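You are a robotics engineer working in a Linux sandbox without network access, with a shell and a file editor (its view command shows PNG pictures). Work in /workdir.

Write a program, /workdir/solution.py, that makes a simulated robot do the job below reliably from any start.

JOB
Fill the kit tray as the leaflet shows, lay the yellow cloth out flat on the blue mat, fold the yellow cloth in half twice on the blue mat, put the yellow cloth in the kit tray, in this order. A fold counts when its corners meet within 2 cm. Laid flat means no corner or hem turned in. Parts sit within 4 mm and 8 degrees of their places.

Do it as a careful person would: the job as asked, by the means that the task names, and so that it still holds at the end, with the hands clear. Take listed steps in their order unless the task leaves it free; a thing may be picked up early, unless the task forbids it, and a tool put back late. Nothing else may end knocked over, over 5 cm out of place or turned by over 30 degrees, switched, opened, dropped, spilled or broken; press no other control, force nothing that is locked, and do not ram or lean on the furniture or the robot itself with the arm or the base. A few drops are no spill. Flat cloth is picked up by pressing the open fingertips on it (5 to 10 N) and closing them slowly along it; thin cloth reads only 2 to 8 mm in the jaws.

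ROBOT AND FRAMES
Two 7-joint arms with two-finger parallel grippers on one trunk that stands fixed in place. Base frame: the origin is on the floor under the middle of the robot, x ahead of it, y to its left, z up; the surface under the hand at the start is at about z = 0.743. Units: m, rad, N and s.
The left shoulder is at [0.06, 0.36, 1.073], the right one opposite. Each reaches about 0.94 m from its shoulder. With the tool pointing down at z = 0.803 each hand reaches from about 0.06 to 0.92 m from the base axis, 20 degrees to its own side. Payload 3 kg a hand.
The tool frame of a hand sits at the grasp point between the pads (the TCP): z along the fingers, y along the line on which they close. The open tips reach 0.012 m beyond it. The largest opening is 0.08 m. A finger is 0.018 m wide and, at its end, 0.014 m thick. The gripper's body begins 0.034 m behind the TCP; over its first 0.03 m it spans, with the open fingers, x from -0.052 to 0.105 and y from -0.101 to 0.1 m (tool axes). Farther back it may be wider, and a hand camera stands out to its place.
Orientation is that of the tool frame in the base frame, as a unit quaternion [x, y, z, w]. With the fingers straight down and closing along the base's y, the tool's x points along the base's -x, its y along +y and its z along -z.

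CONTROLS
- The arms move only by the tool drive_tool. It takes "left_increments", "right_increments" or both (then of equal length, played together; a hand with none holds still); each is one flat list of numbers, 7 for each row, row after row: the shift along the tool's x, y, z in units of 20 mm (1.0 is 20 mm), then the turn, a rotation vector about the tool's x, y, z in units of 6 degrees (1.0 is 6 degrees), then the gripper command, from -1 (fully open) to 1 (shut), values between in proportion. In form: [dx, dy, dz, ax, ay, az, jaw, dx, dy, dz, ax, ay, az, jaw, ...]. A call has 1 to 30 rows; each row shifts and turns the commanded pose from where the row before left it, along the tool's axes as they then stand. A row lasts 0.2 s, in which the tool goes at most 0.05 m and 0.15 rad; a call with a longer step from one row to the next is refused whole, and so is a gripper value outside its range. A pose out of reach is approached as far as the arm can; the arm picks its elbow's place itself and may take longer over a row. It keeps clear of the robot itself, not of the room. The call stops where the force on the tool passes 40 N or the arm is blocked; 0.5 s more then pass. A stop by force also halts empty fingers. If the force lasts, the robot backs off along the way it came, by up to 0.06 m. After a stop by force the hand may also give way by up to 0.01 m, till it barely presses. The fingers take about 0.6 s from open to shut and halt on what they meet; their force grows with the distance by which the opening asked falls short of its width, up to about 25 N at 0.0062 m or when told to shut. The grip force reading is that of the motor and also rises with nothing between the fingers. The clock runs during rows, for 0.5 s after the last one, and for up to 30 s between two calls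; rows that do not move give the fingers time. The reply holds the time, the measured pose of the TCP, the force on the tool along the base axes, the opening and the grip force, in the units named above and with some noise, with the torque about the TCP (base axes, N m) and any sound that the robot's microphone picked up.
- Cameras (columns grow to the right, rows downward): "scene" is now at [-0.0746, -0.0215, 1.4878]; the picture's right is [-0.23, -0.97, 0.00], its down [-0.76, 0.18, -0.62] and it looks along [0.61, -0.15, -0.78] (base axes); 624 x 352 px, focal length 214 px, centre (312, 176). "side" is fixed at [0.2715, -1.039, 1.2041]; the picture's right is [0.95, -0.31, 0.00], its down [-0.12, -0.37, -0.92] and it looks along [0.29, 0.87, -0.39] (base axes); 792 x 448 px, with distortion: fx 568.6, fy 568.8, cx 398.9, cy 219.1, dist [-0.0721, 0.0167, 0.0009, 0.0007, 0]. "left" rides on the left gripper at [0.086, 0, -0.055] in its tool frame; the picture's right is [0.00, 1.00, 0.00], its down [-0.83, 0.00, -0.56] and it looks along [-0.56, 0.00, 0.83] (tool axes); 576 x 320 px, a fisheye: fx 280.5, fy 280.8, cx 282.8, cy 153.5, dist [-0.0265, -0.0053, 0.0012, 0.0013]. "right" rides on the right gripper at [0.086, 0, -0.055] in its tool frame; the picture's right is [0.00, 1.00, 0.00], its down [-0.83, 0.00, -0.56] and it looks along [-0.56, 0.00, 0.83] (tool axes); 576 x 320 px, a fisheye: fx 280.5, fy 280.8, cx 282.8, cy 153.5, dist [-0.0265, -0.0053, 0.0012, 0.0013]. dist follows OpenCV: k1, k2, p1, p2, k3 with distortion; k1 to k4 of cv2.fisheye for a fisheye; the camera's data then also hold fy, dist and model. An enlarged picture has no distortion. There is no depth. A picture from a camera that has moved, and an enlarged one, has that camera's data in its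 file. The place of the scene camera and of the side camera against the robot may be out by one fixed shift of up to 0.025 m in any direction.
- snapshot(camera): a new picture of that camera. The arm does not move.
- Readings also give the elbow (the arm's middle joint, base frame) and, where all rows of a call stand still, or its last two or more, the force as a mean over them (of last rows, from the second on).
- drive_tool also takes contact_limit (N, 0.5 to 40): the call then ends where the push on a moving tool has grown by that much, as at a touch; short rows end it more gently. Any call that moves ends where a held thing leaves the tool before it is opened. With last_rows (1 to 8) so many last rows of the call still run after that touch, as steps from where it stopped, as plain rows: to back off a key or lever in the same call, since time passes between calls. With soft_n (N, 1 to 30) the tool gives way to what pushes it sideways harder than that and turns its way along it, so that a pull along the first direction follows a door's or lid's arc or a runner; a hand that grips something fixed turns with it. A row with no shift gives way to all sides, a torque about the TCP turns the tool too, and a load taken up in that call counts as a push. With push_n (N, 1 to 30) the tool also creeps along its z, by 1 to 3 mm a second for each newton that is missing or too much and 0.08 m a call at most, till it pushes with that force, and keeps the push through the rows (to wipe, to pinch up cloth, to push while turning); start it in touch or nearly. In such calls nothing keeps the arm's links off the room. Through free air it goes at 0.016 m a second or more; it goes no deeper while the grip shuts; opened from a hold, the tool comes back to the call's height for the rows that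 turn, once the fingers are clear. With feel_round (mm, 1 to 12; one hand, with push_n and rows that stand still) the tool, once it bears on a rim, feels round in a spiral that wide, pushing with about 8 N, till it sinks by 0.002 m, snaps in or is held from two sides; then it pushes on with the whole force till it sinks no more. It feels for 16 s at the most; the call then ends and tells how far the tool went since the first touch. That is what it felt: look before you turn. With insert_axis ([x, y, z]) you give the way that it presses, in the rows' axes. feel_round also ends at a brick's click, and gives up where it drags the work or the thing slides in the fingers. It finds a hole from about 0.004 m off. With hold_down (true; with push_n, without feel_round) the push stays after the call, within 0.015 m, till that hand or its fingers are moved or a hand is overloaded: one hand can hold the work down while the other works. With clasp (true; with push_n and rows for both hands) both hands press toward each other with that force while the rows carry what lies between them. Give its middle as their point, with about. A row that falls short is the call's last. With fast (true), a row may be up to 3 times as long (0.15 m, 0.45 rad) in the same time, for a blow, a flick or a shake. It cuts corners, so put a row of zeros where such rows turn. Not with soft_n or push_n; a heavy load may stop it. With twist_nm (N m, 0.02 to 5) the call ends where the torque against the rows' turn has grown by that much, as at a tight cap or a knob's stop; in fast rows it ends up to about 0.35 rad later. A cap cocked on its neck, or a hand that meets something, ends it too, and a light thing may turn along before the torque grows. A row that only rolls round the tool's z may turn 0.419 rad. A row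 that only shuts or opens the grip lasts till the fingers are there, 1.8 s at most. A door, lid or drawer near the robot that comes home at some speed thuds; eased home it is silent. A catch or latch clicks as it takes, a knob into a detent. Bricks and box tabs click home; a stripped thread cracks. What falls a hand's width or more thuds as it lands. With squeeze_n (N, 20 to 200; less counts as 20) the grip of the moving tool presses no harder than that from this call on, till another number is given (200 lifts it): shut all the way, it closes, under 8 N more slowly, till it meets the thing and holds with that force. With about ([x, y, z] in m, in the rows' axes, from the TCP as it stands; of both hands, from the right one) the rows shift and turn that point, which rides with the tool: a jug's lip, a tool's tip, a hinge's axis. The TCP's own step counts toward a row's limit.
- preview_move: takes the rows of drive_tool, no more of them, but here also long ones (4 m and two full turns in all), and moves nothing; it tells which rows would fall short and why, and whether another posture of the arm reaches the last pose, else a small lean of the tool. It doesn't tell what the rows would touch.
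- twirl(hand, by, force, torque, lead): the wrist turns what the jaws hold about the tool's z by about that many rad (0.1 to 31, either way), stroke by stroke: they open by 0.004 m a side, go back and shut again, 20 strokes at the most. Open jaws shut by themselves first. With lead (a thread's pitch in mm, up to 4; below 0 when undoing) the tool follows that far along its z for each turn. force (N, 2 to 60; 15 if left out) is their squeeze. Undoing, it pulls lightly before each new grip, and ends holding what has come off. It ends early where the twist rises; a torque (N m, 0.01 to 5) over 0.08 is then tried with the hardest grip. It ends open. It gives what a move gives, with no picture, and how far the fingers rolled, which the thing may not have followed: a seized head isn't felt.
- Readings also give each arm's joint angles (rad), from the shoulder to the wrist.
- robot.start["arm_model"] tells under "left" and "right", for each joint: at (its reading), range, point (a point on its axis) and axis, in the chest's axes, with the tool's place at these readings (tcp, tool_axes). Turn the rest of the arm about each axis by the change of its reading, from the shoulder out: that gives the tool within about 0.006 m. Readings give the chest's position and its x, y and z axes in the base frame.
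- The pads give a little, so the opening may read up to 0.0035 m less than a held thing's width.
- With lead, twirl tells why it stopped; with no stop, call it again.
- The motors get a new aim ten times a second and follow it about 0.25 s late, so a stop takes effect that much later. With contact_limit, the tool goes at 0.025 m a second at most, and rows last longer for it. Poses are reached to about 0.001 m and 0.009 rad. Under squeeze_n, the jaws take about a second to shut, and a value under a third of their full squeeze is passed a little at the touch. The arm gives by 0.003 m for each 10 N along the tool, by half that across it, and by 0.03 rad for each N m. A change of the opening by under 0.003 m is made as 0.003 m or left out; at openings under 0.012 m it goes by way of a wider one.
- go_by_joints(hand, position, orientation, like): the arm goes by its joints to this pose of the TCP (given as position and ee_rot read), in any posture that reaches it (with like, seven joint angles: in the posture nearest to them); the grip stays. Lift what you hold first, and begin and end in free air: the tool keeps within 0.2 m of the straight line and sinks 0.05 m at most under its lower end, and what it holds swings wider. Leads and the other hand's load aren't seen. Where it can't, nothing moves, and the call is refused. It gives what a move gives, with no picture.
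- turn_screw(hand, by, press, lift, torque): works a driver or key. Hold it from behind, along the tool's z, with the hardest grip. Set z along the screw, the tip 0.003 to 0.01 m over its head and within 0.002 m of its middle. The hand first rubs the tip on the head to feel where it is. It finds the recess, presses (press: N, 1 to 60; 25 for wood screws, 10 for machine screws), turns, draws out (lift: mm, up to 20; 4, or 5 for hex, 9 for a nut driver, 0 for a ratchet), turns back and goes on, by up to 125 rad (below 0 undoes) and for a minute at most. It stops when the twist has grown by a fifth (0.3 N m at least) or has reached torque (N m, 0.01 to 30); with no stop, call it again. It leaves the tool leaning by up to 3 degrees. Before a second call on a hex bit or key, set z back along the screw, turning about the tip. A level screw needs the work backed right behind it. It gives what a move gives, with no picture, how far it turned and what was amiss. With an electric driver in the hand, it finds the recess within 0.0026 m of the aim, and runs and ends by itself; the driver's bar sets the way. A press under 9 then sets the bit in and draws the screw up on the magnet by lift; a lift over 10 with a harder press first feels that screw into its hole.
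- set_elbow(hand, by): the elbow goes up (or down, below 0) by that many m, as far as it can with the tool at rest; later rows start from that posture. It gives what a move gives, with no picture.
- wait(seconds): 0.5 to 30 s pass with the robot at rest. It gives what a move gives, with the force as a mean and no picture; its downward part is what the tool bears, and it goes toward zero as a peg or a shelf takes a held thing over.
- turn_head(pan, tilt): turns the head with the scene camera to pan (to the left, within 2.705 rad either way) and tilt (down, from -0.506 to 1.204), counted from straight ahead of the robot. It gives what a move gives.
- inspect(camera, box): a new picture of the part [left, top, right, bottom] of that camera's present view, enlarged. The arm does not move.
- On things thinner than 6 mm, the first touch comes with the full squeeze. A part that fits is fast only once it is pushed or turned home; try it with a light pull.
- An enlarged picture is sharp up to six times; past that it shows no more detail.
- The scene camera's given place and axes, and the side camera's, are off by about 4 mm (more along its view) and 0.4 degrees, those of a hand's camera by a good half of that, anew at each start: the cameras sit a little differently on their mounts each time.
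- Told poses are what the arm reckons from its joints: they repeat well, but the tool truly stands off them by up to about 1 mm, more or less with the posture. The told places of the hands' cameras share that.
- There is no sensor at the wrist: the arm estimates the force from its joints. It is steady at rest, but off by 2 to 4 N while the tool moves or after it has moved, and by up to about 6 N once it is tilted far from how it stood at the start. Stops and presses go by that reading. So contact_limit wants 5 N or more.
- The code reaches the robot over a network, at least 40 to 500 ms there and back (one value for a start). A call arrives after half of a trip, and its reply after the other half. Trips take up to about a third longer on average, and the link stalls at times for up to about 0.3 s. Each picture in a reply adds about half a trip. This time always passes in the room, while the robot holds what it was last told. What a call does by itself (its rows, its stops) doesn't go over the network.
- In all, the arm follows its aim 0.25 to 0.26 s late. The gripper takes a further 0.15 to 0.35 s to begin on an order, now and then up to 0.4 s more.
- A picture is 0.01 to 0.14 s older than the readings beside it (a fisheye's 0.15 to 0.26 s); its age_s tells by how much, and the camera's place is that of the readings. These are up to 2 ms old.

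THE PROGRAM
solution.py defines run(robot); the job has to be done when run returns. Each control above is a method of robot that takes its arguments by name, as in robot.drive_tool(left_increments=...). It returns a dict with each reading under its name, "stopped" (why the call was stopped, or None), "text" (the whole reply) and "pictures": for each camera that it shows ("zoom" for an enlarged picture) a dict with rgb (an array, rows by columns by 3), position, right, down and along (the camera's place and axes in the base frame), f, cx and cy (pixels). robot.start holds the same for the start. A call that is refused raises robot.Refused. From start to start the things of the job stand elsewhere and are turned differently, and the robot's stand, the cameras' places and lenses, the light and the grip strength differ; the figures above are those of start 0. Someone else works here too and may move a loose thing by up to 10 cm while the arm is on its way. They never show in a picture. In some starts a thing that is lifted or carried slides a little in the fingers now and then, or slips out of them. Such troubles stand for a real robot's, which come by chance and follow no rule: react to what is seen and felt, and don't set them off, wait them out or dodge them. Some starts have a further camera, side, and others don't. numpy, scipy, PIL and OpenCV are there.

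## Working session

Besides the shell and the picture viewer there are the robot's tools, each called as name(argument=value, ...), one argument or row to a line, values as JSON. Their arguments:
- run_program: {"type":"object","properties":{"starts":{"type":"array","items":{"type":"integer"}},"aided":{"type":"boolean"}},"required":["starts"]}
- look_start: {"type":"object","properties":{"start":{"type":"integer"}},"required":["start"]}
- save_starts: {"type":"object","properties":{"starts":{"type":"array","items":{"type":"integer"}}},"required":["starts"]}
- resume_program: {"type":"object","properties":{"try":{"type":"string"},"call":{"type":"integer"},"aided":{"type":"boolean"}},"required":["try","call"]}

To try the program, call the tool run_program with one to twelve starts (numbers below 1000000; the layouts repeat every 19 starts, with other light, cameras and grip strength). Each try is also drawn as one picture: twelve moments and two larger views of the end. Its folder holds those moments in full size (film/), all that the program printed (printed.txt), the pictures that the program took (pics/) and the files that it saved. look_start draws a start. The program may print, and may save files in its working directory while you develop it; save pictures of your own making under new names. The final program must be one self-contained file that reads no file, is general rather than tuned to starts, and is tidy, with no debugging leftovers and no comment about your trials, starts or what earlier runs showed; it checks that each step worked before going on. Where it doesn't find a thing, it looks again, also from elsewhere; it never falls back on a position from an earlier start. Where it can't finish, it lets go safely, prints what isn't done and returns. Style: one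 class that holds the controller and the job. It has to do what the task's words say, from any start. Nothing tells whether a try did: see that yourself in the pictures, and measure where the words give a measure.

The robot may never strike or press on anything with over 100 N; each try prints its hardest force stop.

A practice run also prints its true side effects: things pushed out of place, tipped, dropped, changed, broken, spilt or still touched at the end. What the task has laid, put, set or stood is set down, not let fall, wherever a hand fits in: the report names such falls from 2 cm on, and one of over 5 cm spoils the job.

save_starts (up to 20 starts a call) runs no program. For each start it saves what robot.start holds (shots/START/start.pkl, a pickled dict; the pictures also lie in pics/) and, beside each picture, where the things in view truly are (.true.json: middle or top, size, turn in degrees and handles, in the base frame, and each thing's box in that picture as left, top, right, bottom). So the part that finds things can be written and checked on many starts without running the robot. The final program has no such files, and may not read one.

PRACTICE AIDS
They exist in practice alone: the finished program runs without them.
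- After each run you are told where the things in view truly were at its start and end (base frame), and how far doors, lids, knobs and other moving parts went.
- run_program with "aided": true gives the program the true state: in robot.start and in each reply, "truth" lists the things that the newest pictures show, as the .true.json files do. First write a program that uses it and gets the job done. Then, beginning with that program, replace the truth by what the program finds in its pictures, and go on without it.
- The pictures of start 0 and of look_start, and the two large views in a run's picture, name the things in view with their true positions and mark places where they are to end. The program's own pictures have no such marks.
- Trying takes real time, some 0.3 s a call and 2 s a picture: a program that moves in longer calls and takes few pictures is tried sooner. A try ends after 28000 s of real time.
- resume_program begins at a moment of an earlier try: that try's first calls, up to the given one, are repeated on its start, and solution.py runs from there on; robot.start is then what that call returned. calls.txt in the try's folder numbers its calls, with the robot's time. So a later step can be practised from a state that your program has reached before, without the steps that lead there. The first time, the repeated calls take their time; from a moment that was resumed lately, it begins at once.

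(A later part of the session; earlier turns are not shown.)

```bash
cd /workdir; cat dev/log.py; wc -l solution.py dev/job.py dev/cloth.py dev/top.py; cat dev/top.py
```

```text
PATIENCE = 4600
_T0 = time.monotonic()
def _short(v):
    if isinstance(v, np.ndarray):
        return f'[{v.mean(axis=0).round(3)} share {Job.share(v):.2f}]' if v.ndim == 2 and len(v) > 20 else str(v.round(3))
    if isinstance(v, (tuple, list)): return '(' + ' '.join(map(_short, v)) + ')'
    if isinstance(v, dict): return '/'.join(v)
    return f'{v:.4f}' if isinstance(v, float) else str(v)
def _wrap(name, more=None):
    f = getattr(Job, name)
    def g(J, *a, **k):
        r = f(J, *a, **k)
        print(f't{J.state["time"]:.0f} r{time.monotonic() - _T0:.0f} c{J.n} {name} {_short(a)} -> {_short(r)}', more(J, a) if more else '', flush=True)
        return r
    setattr(Job, name, g)
_w = lambda J, a: [J.width(h) for h in HANDS]
def _shape(J, a):
    o = a[0]; w, l = sorted(cv2.minAreaRect(np.float32(o))[1]); P = o[J.corners(o)]
    return f'w {w:.4f} l {l:.4f} full {J.share(o) * .09 / w / l:.3f} miss {np.round(J.square(o)[1] * 1000)} sides {np.round(J.sides(P) * 1000)} diag {np.round(np.linalg.norm(P[:2] - P[2:], axis=1) * 1000)}'
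for _n in 'advance put_aside stand_up lay_ready insert is_seated fill_tray unfold take_corner trail turn_over spin unroll smooth fetch lay_flat first_fold second_fold stretch level pat stow see_arch fold_and_stow check_kit'.split(): _wrap(_n)
for _n in 'pinch bite take_ridge drape'.split(): _wrap(_n, _w)
for _n in 'is_flat is_folded'.split(): _wrap(_n, _shape)
Job.n, Job.cut, Job.nv = 0, False, 0
_call = Job.call
def _c(J, name, **k):
    if time.monotonic() - _T0 > 5250 and not J.cut:
        J.cut = True; raise LookupError('time limit of this test')
    J.n += 1; r = _call(J, name, **k)
    if r.get('stopped') and 'contact_limit' not in k: print('STOP', J.n, r['stopped'][:70])
    return r
Job.call = _c
_ol = Job.outline
def _o(J, picture, centre):
    J.nv += 1; im = np.uint8(np.clip(J.plan(picture, J.grid(centre, 0.28, 0.001), CLOTH_TOP), 0, 255))[::-1, ::-1, ::-1].copy()
    cv2.putText(im, f'{J.nv} t{J.state["time"]:.0f}', (5, 24), 0, 0.8, (255, 255, 255), 2); cv2.imwrite(f'v{J.nv:03d}.png', im)
    return _ol(J, picture, centre)
Job.outline = _o
  1443 solution.py
   665 dev/job.py
   698 dev/cloth.py
    41 dev/top.py
  2847 total

    # ------------------------------------------------------------------ the whole job

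    def check_kit(self):
        """Makes sure that the parts still sit in their places."""
        self.use('right')
        self.find_tray()
        self.seated = [colour for colour in PARTS if self.is_seated(colour)]
        if len(self.seated) < len(PARTS):
            raise LookupError('not all parts sit in their places any more')

    def retire(self):
        """Sets down what the hands still hold and takes them clear."""
        for hand in HANDS:
            at = self.aim[hand][0]
            if self.holds_cloth(hand):
                self.move({hand: dict(at=[at[0], at[1], min(at[2], 0.775)])}, step=0.005, contact_limit=6)
                self.let_go(hand, 0.08)
        self.part()
        for hand in HANDS:
            self.use(hand)

    def work(self):
        steps = {'fill the tray': self.fill_tray, 'lay out, fold and stow the cloth': self.pack_cloth,
                 'check the tray': self.check_kit}
        try:
            self.use('right')
            self.find_mat()
            for name in list(steps):
                steps[name]()
                del steps[name]
        except (LookupError, self.robot.Refused) as trouble:
            print(f'Not done: {"; ".join(steps)} ({trouble}).')
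        try:
            self.retire()
        except self.robot.Refused as trouble:
            print(f'Not done: take the hands clear ({trouble}).')


def run(robot):
    Job(robot).work()
```

```bash
cd /workdir; sed -i 's/PATIENCE = 4600/PATIENCE = 4800/; s/> 5250/> 5500/' dev/log.py; cat dev/job.py dev/cloth.py dev/top.py dev/log.py > solution.py; python3 -m py_compile solution.py && grep -n "PATIENCE\|5500" solution.py
```

```text
8:PATIENCE = 25000
60:        self.deadline = time.monotonic() + PATIENCE
1407:PATIENCE = 4800
1432:    if time.monotonic() - _T0 > 5500 and not J.cut:
```

run_program(
  starts=[126,127,128,129,130,131,132,133,134,135,136,137],
  aided=false,
)

```text
start 126: the program ran to its end; ended at 2021 s after 915 calls; force stops 1, the hardest at 40 N; side effects: none; picture: runs/161_start126/film.png
truly, at the start (base frame, m): green service fuse middle [0.69, 0.303, 0.765], turned 58.0 degrees; red service fuse middle [0.561, 0.197, 0.765], turned 121.0 degrees; blue service fuse middle [0.441, 0.405, 0.765], turned -136.0 degrees; yellow service fuse middle [0.658, 0.201, 0.765], turned 131.0 degrees; purple tape roll middle [0.482, 0.228, 0.749], turned 173.0 degrees; yellow cloth middle [0.737, 0.304, 0.759], its own corners [[0.769, 0.416, 0.741], [0.735, 0.335, 0.741], [0.662, 0.188, 0.74], [0.708, 0.302, 0.778]], 22% lying open; blue mat top [0.66, -0.07, 0.743], turned -90.0 degrees; kit tray top [0.59, -0.415, 0.744], turned -90.0 degrees; kit tray middle [0.63, -0.415, 0.76], turned -90.0 degrees; service kit leaflet middle [0.997, -0.3, 0.873], turned -98.0 degrees
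truly, at the end (base frame, m): green service fuse middle [0.74, -0.326, 0.769], turned 91.0 degrees; red service fuse middle [0.739, -0.361, 0.769], turned 153.0 degrees; blue service fuse middle [0.74, -0.395, 0.769], turned -104.0 degrees; yellow service fuse middle [0.739, -0.429, 0.769], turned 165.0 degrees; purple tape roll middle [0.74, -0.486, 0.771], turned -171.0 degrees; yellow cloth middle [0.649, -0.078, 0.745], its own corners [[0.501, -0.226, 0.748], [0.779, -0.21, 0.751], [0.797, 0.068, 0.745], [0.508, 0.059, 0.744]], 96% lying open; blue mat top [0.66, -0.07, 0.743], turned -90.0 degrees; kit tray top [0.59, -0.416, 0.744], turned -90.0 degrees; kit tray middle [0.63, -0.415, 0.76], turned -90.0 degrees
ag [242. 354.]
t1740 r4322 c793 pinch (left) -> True [0.0019, 0.0798]
t1748 r4342 c796 trail () -> True 
t1752 r4349 c799 take_corner ([[ 0.582 -0.007] share 0.37]) -> [[0.555 0.216] share 0.28] 
t1768 r4378 c803 pinch (right) -> True [0.0019, 0.0025]
t1803 r4454 c818 pinch (right) -> True [0.0019, 0.002]
t1821 r4504 c825 unfold ([[ 0.582 -0.007] share 0.37]) -> True 
t1831 r4512 c831 is_flat ([[ 0.65  -0.069] share 0.82] 0.0000) -> False w 0.2848 l 0.2880 full 0.895 miss [ 3. 16. -9. 12.] sides [258. 248. 248. 277.] diag [388. 339.]
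t1848 r4536 c834 bite (left/right [ 0.996 -0.094]) -> True [0.0053, 0.0023]
t1863 r4578 c841 turn_over ([[ 0.65  -0.069] share 0.82] 3) -> None 
t1873 r4588 c847 is_flat ([[ 0.636 -0.05 ] share 0.90] 0) -> False w 0.2915 l 0.2992 full 0.926 miss [22.  7. 12. -4.] sides [269. 281. 277. 265.] diag [361. 409.]
t1884 r4609 c851 unroll ([[ 0.636 -0.05 ] share 0.90] 0) -> None 
t1888 r4614 c855 is_flat ([[ 0.634 -0.052] share 0.91] 0) -> False w 0.2911 l 0.2991 full 0.936 miss [11.  8. 11. -3.] sides [287. 281. 277. 263.] diag [374. 409.]
t1905 r4640 c860 unroll ([[ 0.634 -0.052] share 0.91] 2) -> None 
t1912 r4651 c865 is_flat ([[ 0.634 -0.052] share 0.91] 0) -> False w 0.2911 l 0.2994 full 0.936 miss [11.  8.  4. -3.] sides [288. 283. 280. 264.] diag [378. 409.]
t1922 r4665 c868 smooth ([[ 0.634 -0.052] share 0.91] -1) -> None 
t1931 r4672 c874 is_flat ([[ 0.614 -0.041] share 0.91] 0) -> False w 0.2898 l 0.3002 full 0.938 miss [10.  8.  6.  1.] sides [286. 279. 282. 272.] diag [380. 410.]
t1940 r4687 c877 smooth ([[ 0.614 -0.041] share 0.91] 1) -> None 
t1949 r4697 c883 is_flat ([[ 0.636 -0.042] share 0.93] 0.0000) -> False w 0.2956 l 0.2969 full 0.949 miss [11.  2.  4. -0.] sides [288. 288. 284. 268.] diag [386. 411.]
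t1961 r4719 c886 bite (left/right [ 0.999 -0.041]) -> True [0.002, 0.0018]
t1977 r4762 c893 turn_over ([[ 0.636 -0.042] share 0.93] 3) -> None 
t1986 r4772 c899 is_flat ([[ 0.642 -0.083] share 0.89] 0) -> False w 0.2934 l 0.2942 full 0.933 miss [ 2.  8. -4.  5.] sides [273. 270. 281. 284.] diag [409. 373.]
t1995 r4784 c902 smooth ([[ 0.642 -0.083] share 0.89] -1) -> None 
t2003 r4791 c908 is_flat ([[ 0.626 -0.084] share 0.92] 0) -> False w 0.2915 l 0.2974 full 0.951 miss [ 2.  7. -4.  5.] sides [275. 274. 284. 289.] diag [410. 382.]
t2012 r4806 c911 smooth ([[ 0.626 -0.084] share 0.92] 1) -> None 
Not done: lay out, fold and stow the cloth; check the tray (time ran out before the cloth lay flat and kept its folds).

start 127: the program ran to its end; ended at 2334 s after 971 calls; force stops 0; side effects: none; picture: runs/161_start127/film.png
truly, at the start (base frame, m): green service fuse middle [0.515, 0.286, 0.765], turned -145.0 degrees; red service fuse middle [0.493, 0.34, 0.765], turned 35.0 degrees; blue service fuse middle [0.385, 0.276, 0.765], turned 121.0 degrees; yellow service fuse middle [0.453, 0.168, 0.765], turned 53.0 degrees; purple tape roll middle [0.441, 0.429, 0.749], turned -129.0 degrees; yellow cloth middle [0.649, 0.293, 0.757], its own corners [[0.666, 0.389, 0.741], [0.646, 0.3, 0.741], [0.603, 0.157, 0.741], [0.578, 0.321, 0.742]], 26% lying open; blue mat top [0.56, -0.07, 0.743], turned -90.0 degrees; kit tray top [0.49, -0.415, 0.744], turned -90.0 degrees
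truly, at the end (base frame, m): green service fuse middle [0.641, -0.327, 0.769], turned 73.0 degrees; red service fuse middle [0.641, -0.362, 0.769], turned 63.0 degrees; blue service fuse middle [0.64, -0.396, 0.769], turned 129.0 degrees; yellow service fuse middle [0.641, -0.43, 0.769], turned 69.0 degrees; purple tape roll middle [0.64, -0.488, 0.771], turned -105.0 degrees; yellow cloth middle [0.599, -0.055, 0.749], its own corners [[0.759, 0.019, 0.75], [0.49, 0.031, 0.749], [0.452, -0.174, 0.754], [0.712, -0.154, 0.75]], 59% lying open; blue mat top [0.56, -0.07, 0.743], turned -90.0 degrees; kit tray top [0.49, -0.415, 0.744], turned -90.0 degrees; kit tray middle [0.53, -0.415, 0.76], turned -90.0 degrees
] [0.616 0.788] 49.1384) -> True [0.0022, 0.0022]
t1804 r3981 c761 first_fold ([[ 0.574 -0.079] share 0.95]) -> None 
t1812 r3992 c766 is_folded ([[ 0.567 -0.029] share 0.48] 1) -> False w 0.1530 l 0.3006 full 0.938 miss [ 3.  1.  2. -1.] sides [294. 140. 286. 141.] diag [321. 323.]
t1812 r3992 c766 fold_and_stow ([[ 0.574 -0.079] share 0.95]) -> False 
The folds did not hold; the cloth is laid out again.
t1815 r3995 c769 is_flat ([[ 0.567 -0.029] share 0.48] 0.0000) -> False w 0.1532 l 0.3003 full 0.938 miss [ 4.  1.  2. -1.] sides [294. 140. 284. 142.] diag [321. 323.]
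t1831 r4019 c774 pinch (left) -> True [0.0022, 0.0799]
t1840 r4041 c777 trail () -> True 
t1870 r4098 c787 pinch (left) -> True [0.003, 0.0799]
t1878 r4124 c790 trail () -> True 
t1907 r4164 c800 pinch (left) -> True [0.0022, 0.0799]
t1914 r4185 c803 trail () -> True 
t1942 r4232 c813 pinch (left) -> True [0.0019, 0.0799]
t1950 r4251 c816 trail () -> True 
t1978 r4291 c826 pinch (left) -> True [0.0026, 0.0799]
t1986 r4312 c829 trail () -> True 
t2010 r4356 c839 pinch (left) -> True [0.0019, 0.0799]
t2018 r4378 c842 trail () -> True 
t2026 r4394 c847 take_corner ([[ 0.567 -0.029] share 0.48]) -> None 
t2026 r4394 c847 unfold ([[ 0.567 -0.029] share 0.48]) -> False 
t2040 r4404 c857 is_flat ([[0.531 0.272] share 0.29] 0.0000) -> False w 0.1209 l 0.2947 full 0.732 miss [-2. 38. 25. 30.] sides [ 27. 281.  46. 278.] diag [292. 270.]
t2052 r4428 c861 pinch (left) -> True [0.0015, 0.0799]
t2059 r4445 c864 trail () -> True 
t2089 r4504 c876 pinch (left) -> True [0.0026, 0.0799]
t2096 r4525 c879 trail () -> True 
t2124 r4602 c889 pinch (left) -> True [0.0022, 0.0799]
t2132 r4629 c892 trail () -> True 
t2164 r4706 c904 pinch (left) -> True [0.0019, 0.0799]
t2171 r4739 c907 trail () -> True 
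t2198 r4820 c917 pinch (left) -> True [0.003, 0.0799]
t2206 r4850 c920 trail () -> True 
t2236 r4916 c932 pinch (left) -> True [0.0022, 0.0799]
t2244 r4945 c935 trail () -> True 
t2248 r4955 c938 take_corner ([[0.531 0.272] share 0.29]) -> [[0.538 0.236] share 0.32] 
STOP 940 stopped in row 9 (right hand): the held thing left the tool; the comma
STOP 941 stopped in row 11 (right hand): the held thing left the tool; the comm
t2263 r5003 c943 pinch (right) -> True [0.0022, 0.0022]
t2308 r5134 c959 pinch (right) -> True [0.0022, 0.0022]
t2327 r5191 c966 unfold ([[0.531 0.272] share 0.29]) -> True 
Not done: lay out, fold and stow the cloth; check the tray (time ran out before the cloth lay flat and kept its folds).

start 128: the program ran to its end; ended at 475 s after 231 calls; force stops 0; side effects: none; picture: runs/161_start128/film.png
truly, at the start (base frame, m): green service fuse middle [0.336, 0.154, 0.765], turned 149.0 degrees; red service fuse middle [0.287, 0.209, 0.765], turned -110.0 degrees; blue service fuse middle [0.436, 0.285, 0.765], turned -32.0 degrees; yellow service fuse middle [0.267, 0.127, 0.765], turned 150.0 degrees; purple tape roll middle [0.411, 0.202, 0.749], turned -94.0 degrees; yellow cloth middle [0.586, 0.233, 0.759], its own corners [[0.638, 0.33, 0.741], [0.594, 0.263, 0.74], [0.512, 0.119, 0.741], [0.492, 0.223, 0.741]], 24% lying open; blue mat top [0.46, -0.12, 0.743], turned -90.0 degrees; kit tray top [0.39, -0.465, 0.744], turned -90.0 degrees; service kit leaflet middle [0.838, -0.327, 0.873], turned -79.0 degrees; kit tray middle [0.43, -0.465, 0.76], turned -90.0 degrees
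truly, at the end (base frame, m): green service fuse middle [0.355, -0.041, 0.768], turned 151.0 degrees; red service fuse middle [0.287, 0.209, 0.765], turned -110.0 degrees; blue service fuse middle [0.436, 0.285, 0.765], turned -32.0 degrees; yellow service fuse middle [0.352, -0.109, 0.754], turned 0.0 degrees; purple tape roll middle [0.411, 0.202, 0.749], turned -94.0 degrees; yellow cloth middle [0.586, 0.233, 0.759], its own corners [[0.638, 0.33, 0.741], [0.594, 0.263, 0.74], [0.512, 0.119, 0.741], [0.492, 0.223, 0.741]], 24% lying open; blue mat top [0.46, -0.12, 0.743], turned -90.0 degrees; kit tray top [0.39, -0.465, 0.744], turned -90.0 degrees; kit tray middle [0.43, -0.465, 0.76], turned -90.0 degrees
STOP 29 stopped in row 3 (right hand): the held thing left the tool; the comma
t58 r90 c29 insert (yellow) -> False 
t58 r90 c29 advance (yellow) -> False 
t105 r153 c50 put_aside (right green) -> None 
t105 r153 c50 advance (yellow) -> False 
t140 r200 c65 lay_ready (right yellow [0.301 0.141] 320) -> None 
t140 r200 c65 advance (yellow) -> False 
t156 r220 c75 stand_up (yellow [ 0.351 -0.106] 90) -> None 
t156 r220 c75 advance (yellow) -> False 
t181 r255 c87 stand_up (yellow [ 0.352 -0.106] 90) -> None 
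t181 r255 c87 advance (yellow) -> False 
t208 r295 c101 stand_up (yellow [ 0.352 -0.107] 90) -> None 
t208 r295 c101 advance (yellow) -> False 
t236 r338 c115 stand_up (yellow [ 0.352 -0.106] 90) -> None 
t236 r338 c115 advance (yellow) -> False 
t260 r374 c127 stand_up (yellow [ 0.352 -0.107] 90) -> None 
t260 r374 c127 advance (yellow) -> False 
t286 r416 c139 stand_up (yellow [ 0.352 -0.106] 90) -> None 
t286 r416 c139 advance (yellow) -> False 
t314 r456 c153 stand_up (yellow [ 0.352 -0.106] 90) -> None 
t314 r456 c153 advance (yellow) -> False 
t340 r495 c165 stand_up (yellow [ 0.352 -0.106] 90) -> None 
t340 r495 c165 advance (yellow) -> False 
t364 r531 c177 stand_up (yellow [ 0.352 -0.106] 90) -> None 
t364 r531 c177 advance (yellow) -> False 
t391 r570 c190 stand_up (yellow [ 0.352 -0.106] 90) -> None 
t391 r570 c190 advance (yellow) -> False 
t418 r609 c204 stand_up (yellow [ 0.352 -0.107] 90) -> None 
t418 r609 c204 advance (yellow) -> False 
t443 r648 c216 stand_up (yellow [ 0.352 -0.106] 90) -> None 
t443 r648 c216 advance (yellow) -> False 
t469 r686 c229 stand_up (yellow [ 0.352 -0.106] 90) -> None 
t469 r686 c229 advance (yellow) -> False 
Not done: fill the tray; lay out, fold and stow the cloth; check the tray (the yellow part could not be put in its place).

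start 129: the program ran to its end; ended at 2293 s after 1021 calls; force stops 0; side effects: none; picture: runs/161_start129/film.png
truly, at the start (base frame, m): green service fuse middle [0.674, 0.309, 0.765], turned 35.0 degrees; red service fuse middle [0.527, 0.264, 0.765], turned 65.0 degrees; blue service fuse middle [0.563, 0.342, 0.765], turned -23.0 degrees; yellow service fuse middle [0.568, 0.479, 0.765], turned -172.0 degrees; purple tape roll middle [0.603, 0.266, 0.749], turned -117.0 degrees; yellow cloth middle [0.792, 0.292, 0.759], its own corners [[0.838, 0.385, 0.741], [0.802, 0.308, 0.74], [0.694, 0.208, 0.741], [0.843, 0.267, 0.741]], 22% lying open; blue mat top [0.66, -0.02, 0.743], turned -90.0 degrees; kit tray top [0.59, -0.365, 0.744], turned -90.0 degrees; kit tray middle [0.63, -0.365, 0.76], turned -90.0 degrees
truly, at the end (base frame, m): green service fuse middle [0.741, -0.277, 0.769], turned 65.0 degrees; red service fuse middle [0.741, -0.31, 0.769], turned 95.0 degrees; blue service fuse middle [0.741, -0.345, 0.769], turned 105.0 degrees; yellow service fuse middle [0.741, -0.38, 0.769], turned 16.0 degrees; purple tape roll middle [0.74, -0.437, 0.771], turned -87.0 degrees; yellow cloth middle [0.542, 0.291, 0.752], its own corners [[0.58, 0.147, 0.744], [0.518, 0.214, 0.741], [0.511, 0.415, 0.746], [0.577, 0.396, 0.741]], 31% lying open; blue mat top [0.66, -0.02, 0.743], turned -90.0 degrees; kit tray top [0.59, -0.365, 0.744], turned -90.0 degrees; kit tray middle [0.63, -0.365, 0.76], turned -90.0 degrees
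 -> True w 0.2947 l 0.2974 full 0.958 miss [0. 0. 1. 2.] sides [286. 291. 288. 292.] diag [403. 415.]
t1962 r4234 c888 lay_flat () -> [[ 0.607 -0.012] share 0.93] 
t1980 r4259 c892 pinch (left/right 0.0180) -> True [0.0022, 0.0022]
t1986 r4278 c894 drape ((left right) [0.65  0.037] [0.616 0.788] 51.5637) -> True [0.0022, 0.0022]
t1995 r4298 c897 first_fold ([[ 0.607 -0.012] share 0.93]) -> None 
t2004 r4303 c902 is_folded ([[ 0.616 -0.007] share 0.48] 1) -> True w 0.1494 l 0.3004 full 0.962 miss [0. 0. 2. 2.] sides [298. 139. 289. 144.] diag [328. 323.]
t2027 r4336 c908 pinch (left 0.0180) -> True [0.0029, 0.0601]
t2030 r4345 c911 see_arch ([ 0.578 -0.058] [ 0.781 -0.624]) -> (0.0160 0.0220 0.0065) 
t2032 r4349 c913 see_arch ([ 0.582 -0.052] [ 0.781 -0.624]) -> (0.0202 0.0150 0.0060) 
t2056 r4403 c919 drape ((left right) [ 0.62  -0.021] [ 0.781 -0.624] 0 ((0.2500 0.1650 0) (0.2500 0.1300 1) (0.1000 0.0800 1) (0.0500 0.0400 1) (0.0180 0.0180 0.8000) (0 0.0080 0))) -> True [0.0029, 0.0036]
t2065 r4429 c926 second_fold ([[ 0.616 -0.007] share 0.48]) -> None 
t2074 r4436 c933 is_folded ([[0.577 0.001] share 0.26] 2 0.0400) -> False w 0.1600 l 0.1652 full 0.882 miss [15.  4. -1.  6.] sides [152. 140. 144. 148.] diag [203. 209.]
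t2074 r4436 c933 is_folded ([[0.577 0.001] share 0.26] 2 0.0300) -> False w 0.1600 l 0.1652 full 0.882 miss [15.  4. -1.  6.] sides [152. 140. 144. 148.] diag [203. 209.]
t2074 r4436 c933 fold_and_stow ([[ 0.607 -0.012] share 0.93]) -> False 
The folds did not hold; the cloth is laid out again.
t2076 r4438 c936 is_flat ([[0.577 0.001] share 0.26] 0.0000) -> False w 0.1601 l 0.1651 full 0.882 miss [16.  4. -1.  5.] sides [153. 139. 144. 148.] diag [203. 210.]
t2103 r4496 c943 pinch (left) -> True [0.0032, 0.0796]
t2109 r4520 c946 trail () -> True 
t2137 r4580 c956 pinch (left) -> True [0.0043, 0.0796]
t2145 r4611 c959 trail () -> True 
t2173 r4677 c969 pinch (left) -> True [0.0022, 0.0796]
t2181 r4711 c972 trail () -> True 
t2207 r4772 c982 pinch (left) -> True [0.0025, 0.0796]
t2215 r4799 c985 trail () -> True 
t2238 r4868 c995 pinch (left) -> True [0.0022, 0.0796]
t2246 r4899 c998 trail () -> True 
t2269 r4972 c1008 pinch (left) -> True [0.0029, 0.0796]
t2278 r4995 c1011 trail () -> True 
t2286 r5012 c1016 take_corner ([[0.577 0.001] share 0.26]) -> None 
t2286 r5012 c1016 unfold ([[0.577 0.001] share 0.26]) -> False 
Not done: lay out, fold and stow the cloth; check the tray (time ran out before the cloth lay flat and kept its folds).

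start 130: the program ran to its end; ended at 2289 s after 985 calls; force stops 1, the hardest at 40 N; side effects: none; picture: runs/161_start130/film.png
truly, at the start (base frame, m): green service fuse middle [0.521, 0.247, 0.765], turned 8.0 degrees; red service fuse middle [0.546, 0.29, 0.765], turned 177.0 degrees; blue service fuse middle [0.462, 0.262, 0.765], turned 171.0 degrees; yellow service fuse middle [0.413, 0.237, 0.765], turned -166.0 degrees; purple tape roll middle [0.472, 0.363, 0.749], turned 141.0 degrees; yellow cloth middle [0.732, 0.346, 0.756], its own corners [[0.754, 0.438, 0.741], [0.71, 0.357, 0.741], [0.652, 0.242, 0.741], [0.678, 0.28, 0.777]], 20% lying open; blue mat top [0.61, -0.02, 0.743], turned -90.0 degrees; kit tray top [0.54, -0.365, 0.744], turned -90.0 degrees; kit tray middle [0.58, -0.365, 0.76], turned -90.0 degrees; service kit leaflet middle [0.971, -0.269, 0.873], turned -94.0 degrees
truly, at the end (base frame, m): green service fuse middle [0.69, -0.277, 0.769], turned 35.0 degrees; red service fuse middle [0.689, -0.312, 0.769], turned -156.0 degrees; blue service fuse middle [0.689, -0.345, 0.769], turned -161.0 degrees; yellow service fuse middle [0.689, -0.38, 0.769], turned -135.0 degrees; purple tape roll middle [0.689, -0.437, 0.771], turned 165.0 degrees; yellow cloth middle [0.538, -0.355, 0.748], its own corners [[0.467, -0.29, 0.748], [0.473, -0.285, 0.751], [0.465, -0.285, 0.755], [0.468, -0.291, 0.755]], 26% lying open; blue mat top [0.61, -0.02, 0.743], turned -90.0 degrees; kit tray top [0.54, -0.365, 0.744], turned -90.0 degrees; kit tray middle [0.58, -0.365, 0.76], turned -90.0 degrees
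29] share 0.93]) -> None 
t2081 r4580 c886 is_folded ([[0.615 0.006] share 0.49] 1) -> True w 0.1504 l 0.3018 full 0.964 miss [ 7.  6.  1. -1.] sides [292. 141. 291. 140.] diag [326. 322.]
t2116 r4673 c894 pinch (left 0.0180) -> True [0.0034, 0.06]
t2119 r4687 c897 see_arch ([ 0.577 -0.046] [ 0.789 -0.614]) -> (0.0179 0.0200 -0.0135) 
t2121 r4693 c899 see_arch ([ 0.582 -0.04 ] [ 0.789 -0.614]) -> (0.0222 0.0220 -0.0085) 
t2144 r4804 c905 drape ((left right) [ 0.62  -0.025] [ 0.789 -0.614] 0 ((0.2500 0.1650 0) (0.2500 0.1300 1) (0.1000 0.0800 1) (0.0500 0.0400 1) (0.0180 0.0180 0.8000) (0 0.0080 0))) -> True [0.002, 0.0044]
t2156 r4855 c912 second_fold ([[0.615 0.006] share 0.49]) -> None 
t2166 r4866 c919 is_folded ([[ 0.576 -0.006] share 0.25] 2 0.0400) -> True w 0.1486 l 0.1541 full 0.971 miss [4. 3. 0. 7.] sides [148. 142. 146. 140.] diag [205. 203.]
t2181 r4893 c922 take_ridge ([ 0.632 -0.041] 60.3407 0.0050) -> True [0.0299, 0.0034]
t2190 r4927 c925 drape ((right) [ 0.62  -0.025] [ 0.869 -0.495] 0 ((0.2500 0.1650 0) (0.2500 0.1300 1) (0.1000 0.0800 1) (0.0500 0.0400 1) (0.0180 0.0180 0.8000) (0 0.0080 0))) -> True [0.0299, 0.0032]
t2195 r4940 c929 level ([[ 0.576 -0.006] share 0.25]) -> None 
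t2200 r4944 c933 is_folded ([[0.57  0.005] share 0.24] 2 0.0300) -> True w 0.1479 l 0.1526 full 0.969 miss [4. 3. 1. 5.] sides [146. 139. 146. 142.] diag [204. 202.]
t2210 r4960 c936 pat ([[0.57  0.005] share 0.24]) -> None 
t2215 r4965 c940 is_folded ([[0.57  0.006] share 0.24] 2) -> True w 0.1481 l 0.1525 full 0.970 miss [4. 4. 1. 4.] sides [147. 140. 145. 143.] diag [205. 202.]
t2239 r5015 c946 take_ridge ([ 0.625 -0.027] 59.8785 0.0050) -> True [0.0299, 0.0034]
t2245 r5045 c949 drape ((right) [ 0.538 -0.418] [-0.012 -1.   ] -60.5447 ((0.1900 0.0680 0) (0.1200 0.0680 0) (0.0500 0.0520 0) (0.0100 0.0180 0) (0 0.0080 0))) -> True [0.0299, 0.0032]
t2249 r5051 c951 stow ([[0.57  0.006] share 0.24]) -> None 
t2265 r5073 c961 pat ([[ 0.54  -0.356] share 0.25] -90.0000) -> None 
t2272 r5079 c968 is_folded ([[ 0.54  -0.356] share 0.25] 2 0.0040) -> True w 0.1504 l 0.1530 full 0.966 miss [5. 2. 2. 3.] sides [142. 149. 146. 144.] diag [203. 208.]
t2272 r5079 c968 fold_and_stow ([[ 0.612 -0.029] share 0.93]) -> True 
t2277 r5087 c973 is_seated (yellow) -> True 
t2279 r5090 c975 is_seated (blue) -> True 
t2281 r5092 c977 is_seated (red) -> True 
t2282 r5095 c979 is_seated (green) -> True 
t2285 r5098 c981 is_seated (purple) -> True 
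t2285 r5098 c981 check_kit () -> None

start 131: the program ran to its end; ended at 2133 s after 942 calls; force stops 4, the hardest at 40 N; side effects: none; picture: runs/161_start131/film.png
truly, at the start (base frame, m): green service fuse middle [0.419, 0.114, 0.765], turned 167.0 degrees; red service fuse middle [0.306, 0.157, 0.765], turned -94.0 degrees; blue service fuse middle [0.479, 0.327, 0.765], turned -166.0 degrees; yellow service fuse middle [0.286, 0.219, 0.765], turned 103.0 degrees; purple tape roll middle [0.361, 0.225, 0.749], turned -71.0 degrees; yellow cloth middle [0.539, 0.237, 0.759], its own corners [[0.542, 0.338, 0.741], [0.524, 0.253, 0.741], [0.486, 0.104, 0.753], [0.591, 0.218, 0.741]], 21% lying open; blue mat top [0.46, -0.12, 0.743], turned -90.0 degrees; kit tray top [0.39, -0.465, 0.744], turned -90.0 degrees; kit tray middle [0.43, -0.465, 0.76], turned -90.0 degrees; service kit leaflet middle [0.832, -0.389, 0.873], turned -98.0 degrees
truly, at the end (base frame, m): green service fuse middle [0.541, -0.377, 0.769], turned -48.0 degrees; red service fuse middle [0.54, -0.412, 0.769], turned -72.0 degrees; blue service fuse middle [0.54, -0.444, 0.769], turned 162.0 degrees; yellow service fuse middle [0.54, -0.478, 0.769], turned 104.0 degrees; purple tape roll middle [0.54, -0.537, 0.771], turned -64.0 degrees; yellow cloth middle [0.387, -0.455, 0.747], its own corners [[0.317, -0.383, 0.745], [0.319, -0.384, 0.745], [0.317, -0.387, 0.745], [0.325, -0.382, 0.749]], 26% lying open; blue mat top [0.46, -0.12, 0.743], turned -90.0 degrees; kit tray top [0.39, -0.465, 0.744], turned -90.0 degrees; kit tray middle [0.43, -0.465, 0.76], turned -90.0 degrees
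788] 49.8809) -> True [0.002, 0.002]
t1909 r3566 c839 first_fold ([[ 0.491 -0.124] share 0.96]) -> None 
t1918 r3571 c844 is_folded ([[ 0.498 -0.076] share 0.48] 1) -> True w 0.1485 l 0.3015 full 0.958 miss [6. 2. 1. 6.] sides [291. 139. 286. 144.] diag [326. 316.]
t1938 r3594 c850 pinch (left 0.0180) -> True [0.0025, 0.0595]
t1942 r3603 c853 see_arch ([ 0.455 -0.126] [ 0.738 -0.674]) -> (0.0284 0.0150 -0.0010) 
t1975 r3720 c860 drape ((left right) [ 0.53  -0.121] [ 0.738 -0.674] 0 ((0.2500 0.1650 0) (0.2500 0.1300 1) (0.1000 0.0800 1) (0.0500 0.0400 1) (0.0180 0.0180 0.8000) (0 0.0080 0))) -> True [0.0026, 0.0039]
t1988 r3771 c867 second_fold ([[ 0.498 -0.076] share 0.48]) -> None 
t2003 r3781 c874 is_folded ([[ 0.496 -0.108] share 0.24] 2 0.0400) -> True w 0.1509 l 0.1516 full 0.943 miss [ 1.  4. -4. 18.] sides [140. 145. 147. 130.] diag [205. 192.]
t2018 r3809 c877 take_ridge ([ 0.549 -0.141] 61.1612 0.0050) -> True [0.0296, 0.0039]
t2028 r3846 c880 drape ((right) [ 0.53  -0.121] [ 0.876 -0.482] 0 ((0.2500 0.1650 0) (0.2500 0.1300 1) (0.1000 0.0800 1) (0.0500 0.0400 1) (0.0180 0.0180 0.8000) (0 0.0080 0))) -> True [0.0296, 0.0038]
t2034 r3857 c884 level ([[ 0.496 -0.108] share 0.24]) -> None 
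t2040 r3861 c888 is_folded ([[ 0.484 -0.091] share 0.24] 2 0.0300) -> True w 0.1479 l 0.1507 full 0.969 miss [2. 3. 1. 9.] sides [144. 145. 137. 142.] diag [204. 198.]
t2051 r3874 c891 pat ([[ 0.484 -0.091] share 0.24]) -> None 
t2057 r3878 c895 is_folded ([[ 0.484 -0.091] share 0.24] 2) -> True w 0.1481 l 0.1505 full 0.970 miss [1. 2. 0. 9.] sides [144. 145. 137. 144.] diag [205. 198.]
t2076 r3899 c901 take_ridge ([ 0.538 -0.122] 59.6409 0.0050) -> True [0.0296, 0.0026]
t2083 r3922 c904 drape ((right) [ 0.391 -0.518] [ 0. -1.] -59.6409 ((0.1900 0.0680 0) (0.1200 0.0680 0) (0.0500 0.0520 0) (0.0100 0.0180 0) (0 0.0080 0))) -> True [0.0296, 0.0025]
t2087 r3927 c906 stow ([[ 0.484 -0.091] share 0.24]) -> None 
t2104 r3944 c916 pat ([[ 0.39  -0.458] share 0.24] -90.0000) -> None 
t2113 r3950 c923 is_folded ([[ 0.39  -0.458] share 0.24] 2 0.0040) -> True w 0.1500 l 0.1520 full 0.959 miss [4. 1. 7. 1.] sides [142. 143. 145. 143.] diag [200. 204.]
t2113 r3950 c923 fold_and_stow ([[ 0.491 -0.124] share 0.96]) -> True 
t2120 r3955 c928 is_seated (yellow) -> True 
t2122 r3957 c930 is_seated (blue) -> True 
t2124 r3959 c932 is_seated (red) -> True 
t2126 r3961 c934 is_seated (green) -> True 
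t2129 r3963 c936 is_seated (purple) -> True 
t2129 r3963 c936 check_kit () -> None

start 132: the program ran to its end; ended at 2398 s after 1037 calls; force stops 0; side effects: none; picture: runs/161_start132/film.png
truly, at the start (base frame, m): green service fuse middle [0.559, 0.381, 0.765], turned 142.0 degrees; red service fuse middle [0.501, 0.335, 0.765], turned -7.0 degrees; blue service fuse middle [0.427, 0.222, 0.765], turned 41.0 degrees; yellow service fuse middle [0.606, 0.239, 0.765], turned 105.0 degrees; purple tape roll middle [0.495, 0.274, 0.749], turned -87.0 degrees; yellow cloth middle [0.727, 0.315, 0.757], its own corners [[0.724, 0.417, 0.741], [0.691, 0.339, 0.741], [0.688, 0.187, 0.741], [0.652, 0.282, 0.749]], 24% lying open; blue mat top [0.61, -0.02, 0.743], turned -90.0 degrees; kit tray top [0.54, -0.365, 0.744], turned -90.0 degrees; kit tray middle [0.58, -0.365, 0.76], turned -90.0 degrees; service kit leaflet middle [0.92, -0.243, 0.873], turned -108.0 degrees
truly, at the end (base frame, m): green service fuse middle [0.698, -0.268, 0.769], turned 168.0 degrees; red service fuse middle [0.698, -0.302, 0.769], turned 13.0 degrees; blue service fuse middle [0.697, -0.338, 0.769], turned 44.0 degrees; yellow service fuse middle [0.697, -0.371, 0.769], turned 131.0 degrees; purple tape roll middle [0.694, -0.429, 0.771], turned -59.0 degrees; yellow cloth middle [0.62, -0.025, 0.747], its own corners [[0.497, -0.189, 0.748], [0.492, 0.082, 0.744], [0.719, 0.112, 0.744], [0.732, -0.121, 0.744]], 80% lying open; blue mat top [0.61, -0.02, 0.743], turned -90.0 degrees; kit tray top [0.546, -0.355, 0.744], turned -91.0 degrees; kit tray middle [0.586, -0.356, 0.76], turned -91.0 degrees
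84] 3) -> None 
t2052 r4302 c901 is_flat ([[ 0.599 -0.027] share 0.89] 1) -> False w 0.2911 l 0.2967 full 0.932 miss [-2. 12.  3. 16.] sides [260. 272. 282. 272.] diag [406. 360.]
t2065 r4318 c904 bite (left/right [0.998 0.066]) -> True [0.0022, 0.0022]
t2082 r4348 c911 turn_over ([[ 0.599 -0.027] share 0.89] 3) -> None 
t2092 r4353 c917 is_flat ([[0.6   0.008] share 0.89] 1) -> False w 0.2910 l 0.2978 full 0.922 miss [ 5.  6. 23.  1.] sides [261. 279. 255. 276.] diag [351. 405.]
t2104 r4367 c920 bite (left/right [0.997 0.08 ]) -> True [0.0022, 0.0025]
t2121 r4394 c927 turn_over ([[0.6   0.008] share 0.89] 3) -> None 
t2130 r4399 c933 is_flat ([[ 0.612 -0.031] share 0.90] 1) -> False w 0.2922 l 0.2964 full 0.934 miss [ 3.  4. -2. 22.] sides [271. 271. 279. 270.] diag [407. 362.]
t2146 r4419 c936 bite (left/right [ 1.    -0.003]) -> True [0.0022, 0.0025]
t2163 r4452 c943 turn_over ([[ 0.612 -0.031] share 0.90] 3) -> None 
t2172 r4460 c949 is_flat ([[0.619 0.002] share 0.82] 1) -> False w 0.2770 l 0.2920 full 0.913 miss [ 8. -0. 12. -1.] sides [254. 283. 250. 278.] diag [356. 397.]
t2189 r4486 c952 bite (left/right [0.998 0.069]) -> True [0.0029, 0.0022]
t2206 r4526 c959 turn_over ([[0.619 0.002] share 0.82] 3) -> None 
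t2215 r4533 c965 is_flat ([[ 0.621 -0.026] share 0.82] 1) -> False w 0.2665 l 0.2930 full 0.940 miss [ 6.  9. -2.  6.] sides [252. 277. 254. 279.] diag [380. 370.]
t2228 r4555 c968 bite (left/right [ 0.999 -0.037]) -> True [0.0022, 0.0022]
t2245 r4598 c975 turn_over ([[ 0.621 -0.026] share 0.82] 3) -> None 
t2254 r4603 c981 is_flat ([[ 0.611 -0.01 ] share 0.89] 1) -> False w 0.2894 l 0.2933 full 0.943 miss [ 5.  1. 14. -0.] sides [263. 281. 276. 277.] diag [372. 403.]
t2270 r4630 c984 bite (left/right [0.994 0.108]) -> True [0.0025, 0.005]
t2287 r4676 c991 turn_over ([[ 0.611 -0.01 ] share 0.89] 3) -> None 
t2296 r4685 c997 is_flat ([[ 0.614 -0.019] share 0.83] 1) -> False w 0.2700 l 0.2968 full 0.929 miss [ 4. 23. -5.  7.] sides [253. 275. 252. 290.] diag [386. 371.]
t2318 r4722 c1002 pinch (left) -> True [0.0022, 0.0799]
t2324 r4742 c1005 trail () -> True 
t2328 r4752 c1008 take_corner ([[ 0.614 -0.019] share 0.83]) -> [[0.573 0.236] share 0.31] 
t2340 r4789 c1012 pinch (right) -> True [0.0022, 0.0022]
t2373 r4924 c1027 pinch (right) -> True [0.0022, 0.0022]
t2391 r4977 c1034 unfold ([[ 0.614 -0.019] share 0.83]) -> True 
Not done: lay out, fold and stow the cloth; check the tray (time ran out before the cloth lay flat and kept its folds).

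start 133: the program ran to its end; ended at 1269 s after 545 calls; force stops 0; side effects: none; picture: runs/161_start133/film.png
truly, at the start (base frame, m): green service fuse middle [0.41, 0.199, 0.765], turned 63.0 degrees; red service fuse middle [0.522, 0.177, 0.765], turned 118.0 degrees; blue service fuse middle [0.424, 0.317, 0.765], turned -141.0 degrees; yellow service fuse middle [0.505, 0.12, 0.765], turned -28.0 degrees; purple tape roll middle [0.525, 0.256, 0.749], turned 45.0 degrees; yellow cloth middle [0.716, 0.13, 0.76], its own corners [[0.717, 0.244, 0.742], [0.683, 0.173, 0.741], [0.669, -0.004, 0.744], [0.754, 0.129, 0.755]], 22% lying open; blue mat top [0.61, -0.12, 0.743], turned -90.0 degrees; kit tray top [0.54, -0.465, 0.744], turned -90.0 degrees; kit tray middle [0.58, -0.465, 0.76], turned -90.0 degrees; service kit leaflet middle [0.943, -0.31, 0.873], turned -97.0 degrees
truly, at the end (base frame, m): green service fuse middle [0.69, -0.377, 0.769], turned 48.0 degrees; red service fuse middle [0.691, -0.412, 0.769], turned 138.0 degrees; blue service fuse middle [0.689, -0.444, 0.769], turned -106.0 degrees; yellow service fuse middle [0.69, -0.48, 0.769], turned -12.0 degrees; purple tape roll middle [0.69, -0.536, 0.771], turned 77.0 degrees; yellow cloth middle [0.537, -0.453, 0.747], its own corners [[0.467, -0.38, 0.747], [0.475, -0.384, 0.754], [0.467, -0.387, 0.745], [0.469, -0.382, 0.745]], 26% lying open; blue mat top [0.61, -0.12, 0.743], turned -90.0 degrees; kit tray top [0.54, -0.465, 0.744], turned -90.0 degrees; kit tray middle [0.58, -0.465, 0.76], turned -90.0 degrees
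] share 0.95]) -> None 
t1045 r2448 c445 is_folded ([[ 0.614 -0.091] share 0.49] 1) -> True w 0.1513 l 0.3009 full 0.965 miss [2. 1. 1. 1.] sides [295. 142. 294. 143.] diag [327. 327.]
t1068 r2505 c451 pinch (left 0.0180) -> True [0.0027, 0.06]
t1073 r2524 c454 see_arch ([ 0.576 -0.142] [ 0.793 -0.609]) -> (0.0194 0.0170 -0.0040) 
t1101 r2650 c460 drape ((left right) [ 0.62  -0.124] [ 0.793 -0.609] 0 ((0.2500 0.1650 0) (0.2500 0.1300 1) (0.1000 0.0800 1) (0.0500 0.0400 1) (0.0180 0.0180 0.8000) (0 0.0080 0))) -> True [0.0027, 0.0034]
t1117 r2710 c467 second_fold ([[ 0.614 -0.091] share 0.49]) -> None 
t1130 r2721 c474 is_folded ([[ 0.576 -0.097] share 0.24] 2 0.0400) -> True w 0.1503 l 0.1510 full 0.960 miss [3. 1. 1. 3.] sides [142. 143. 147. 145.] diag [203. 205.]
t1148 r2765 c479 take_ridge ([ 0.629 -0.132] 56.7210 0.0050) -> False [0.0296, 0.0403]
t1162 r2813 c482 take_ridge ([ 0.625 -0.129] 56.7210 0.0030) -> True [0.0296, 0.0046]
t1171 r2860 c485 drape ((right) [ 0.62  -0.124] [ 0.836 -0.549] 0 ((0.2500 0.1650 0) (0.2500 0.1300 1) (0.1000 0.0800 1) (0.0500 0.0400 1) (0.0180 0.0180 0.8000) (0 0.0080 0))) -> True [0.0296, 0.0042]
t1177 r2878 c489 level ([[ 0.576 -0.097] share 0.24]) -> None 
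t1182 r2881 c493 is_folded ([[ 0.572 -0.091] share 0.24] 2 0.0300) -> True w 0.1478 l 0.1498 full 0.974 miss [3. 2. 1. 3.] sides [141. 144. 145. 143.] diag [203. 202.]
t1192 r2895 c496 pat ([[ 0.572 -0.091] share 0.24]) -> None 
t1197 r2899 c500 is_folded ([[ 0.572 -0.091] share 0.24] 2) -> True w 0.1479 l 0.1500 full 0.973 miss [3. 2. 2. 3.] sides [141. 145. 145. 143.] diag [203. 202.]
t1215 r2925 c506 take_ridge ([ 0.624 -0.126] 55.0356 0.0050) -> True [0.0296, 0.0042]
t1222 r2953 c509 drape ((right) [ 0.54  -0.516] [ 0. -1.] -55.0356 ((0.1900 0.0680 0) (0.1200 0.0680 0) (0.0500 0.0520 0) (0.0100 0.0180 0) (0 0.0080 0))) -> True [0.0296, 0.0038]
t1225 r2962 c511 stow ([[ 0.572 -0.091] share 0.24]) -> None 
t1242 r2986 c521 pat ([[ 0.54  -0.454] share 0.25] -90.0000) -> None 
t1251 r2992 c528 is_folded ([[ 0.541 -0.453] share 0.25] 2 0.0040) -> True w 0.1497 l 0.1507 full 0.978 miss [3. 3. 0. 1.] sides [145. 147. 147. 145.] diag [206. 207.]
t1251 r2992 c528 fold_and_stow ([[ 0.614 -0.14 ] share 0.95]) -> True 
t1257 r2997 c533 is_seated (yellow) -> True 
t1258 r2999 c535 is_seated (blue) -> True 
t1260 r3001 c537 is_seated (red) -> True 
t1262 r3002 c539 is_seated (green) -> True 
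t1265 r3004 c541 is_seated (purple) -> True 
t1265 r3004 c541 check_kit () -> None

start 134: the program ran to its end; ended at 1043 s after 428 calls; force stops 1, the hardest at 40 N; side effects: none; picture: runs/161_start134/film.png
truly, at the start (base frame, m): green service fuse middle [0.555, 0.367, 0.765], turned 113.0 degrees; red service fuse middle [0.491, 0.33, 0.765], turned 100.0 degrees; blue service fuse middle [0.611, 0.164, 0.765], turned -81.0 degrees; yellow service fuse middle [0.492, 0.249, 0.765], turned -9.0 degrees; purple tape roll middle [0.579, 0.275, 0.749], turned 74.0 degrees; yellow cloth middle [0.803, 0.257, 0.758], its own corners [[0.84, 0.346, 0.741], [0.787, 0.278, 0.741], [0.7, 0.189, 0.741], [0.892, 0.2, 0.742]], 26% lying open; blue mat top [0.66, -0.07, 0.743], turned -90.0 degrees; kit tray top [0.59, -0.415, 0.744], turned -90.0 degrees; kit tray middle [0.63, -0.415, 0.76], turned -90.0 degrees
truly, at the end (base frame, m): green service fuse middle [0.74, -0.328, 0.769], turned 145.0 degrees; red service fuse middle [0.74, -0.361, 0.769], turned 135.0 degrees; blue service fuse middle [0.739, -0.395, 0.769], turned -47.0 degrees; yellow service fuse middle [0.739, -0.43, 0.769], turned 23.0 degrees; purple tape roll middle [0.739, -0.487, 0.771], turned 107.0 degrees; yellow cloth middle [0.589, -0.401, 0.747], its own corners [[0.525, -0.326, 0.746], [0.526, -0.328, 0.75], [0.52, -0.331, 0.745], [0.536, -0.344, 0.752]], 26% lying open; blue mat top [0.66, -0.07, 0.743], turned -90.0 degrees; kit tray top [0.59, -0.415, 0.744], turned -90.0 degrees; kit tray middle [0.63, -0.415, 0.76], turned -90.0 degrees
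5 -0.01] [0.616 0.788] 43.9338) -> True [0.0021, 0.0022]
t807 r1607 c328 first_fold ([[ 0.626 -0.086] share 0.96]) -> None 
t817 r1619 c333 is_folded ([[ 0.618 -0.056] share 0.49] 1) -> True w 0.1517 l 0.3014 full 0.973 miss [2. 1. 0. 0.] sides [298. 145. 297. 145.] diag [332. 330.]
t838 r1659 c339 pinch (left 0.0180) -> True [0.0024, 0.0597]
t842 r1673 c342 see_arch ([ 0.581 -0.107] [ 0.802 -0.598]) -> (0.0285 0.0130 -0.0010) 
t867 r1786 c348 drape ((left right) [ 0.62  -0.068] [ 0.802 -0.598] 0 ((0.2500 0.1650 0) (0.2500 0.1300 1) (0.1000 0.0800 1) (0.0500 0.0400 1) (0.0180 0.0180 0.8000) (0 0.0080 0))) -> True [0.0026, 0.0035]
t881 r1848 c355 second_fold ([[ 0.618 -0.056] share 0.49]) -> None 
t894 r1864 c362 is_folded ([[ 0.578 -0.058] share 0.25] 2 0.0400) -> True w 0.1506 l 0.1509 full 0.975 miss [5. 8. 1. 2.] sides [142. 144. 146. 142.] diag [203. 203.]
t914 r1932 c365 take_ridge ([ 0.637 -0.084] 68.9497 0.0050) -> True [0.0304, 0.0042]
t926 r1991 c368 drape ((right) [ 0.62  -0.068] [ 0.933 -0.359] 0 ((0.2500 0.1650 0) (0.2500 0.1300 1) (0.1000 0.0800 1) (0.0500 0.0400 1) (0.0180 0.0180 0.8000) (0 0.0080 0))) -> True [0.0304, 0.0042]
t933 r2016 c372 level ([[ 0.578 -0.058] share 0.25]) -> None 
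t938 r2022 c376 is_folded ([[ 0.567 -0.042] share 0.25] 2 0.0300) -> True w 0.1492 l 0.1517 full 0.975 miss [3. 5. 3. 1.] sides [148. 145. 145. 142.] diag [204. 206.]
t949 r2046 c379 pat ([[ 0.567 -0.042] share 0.25]) -> None 
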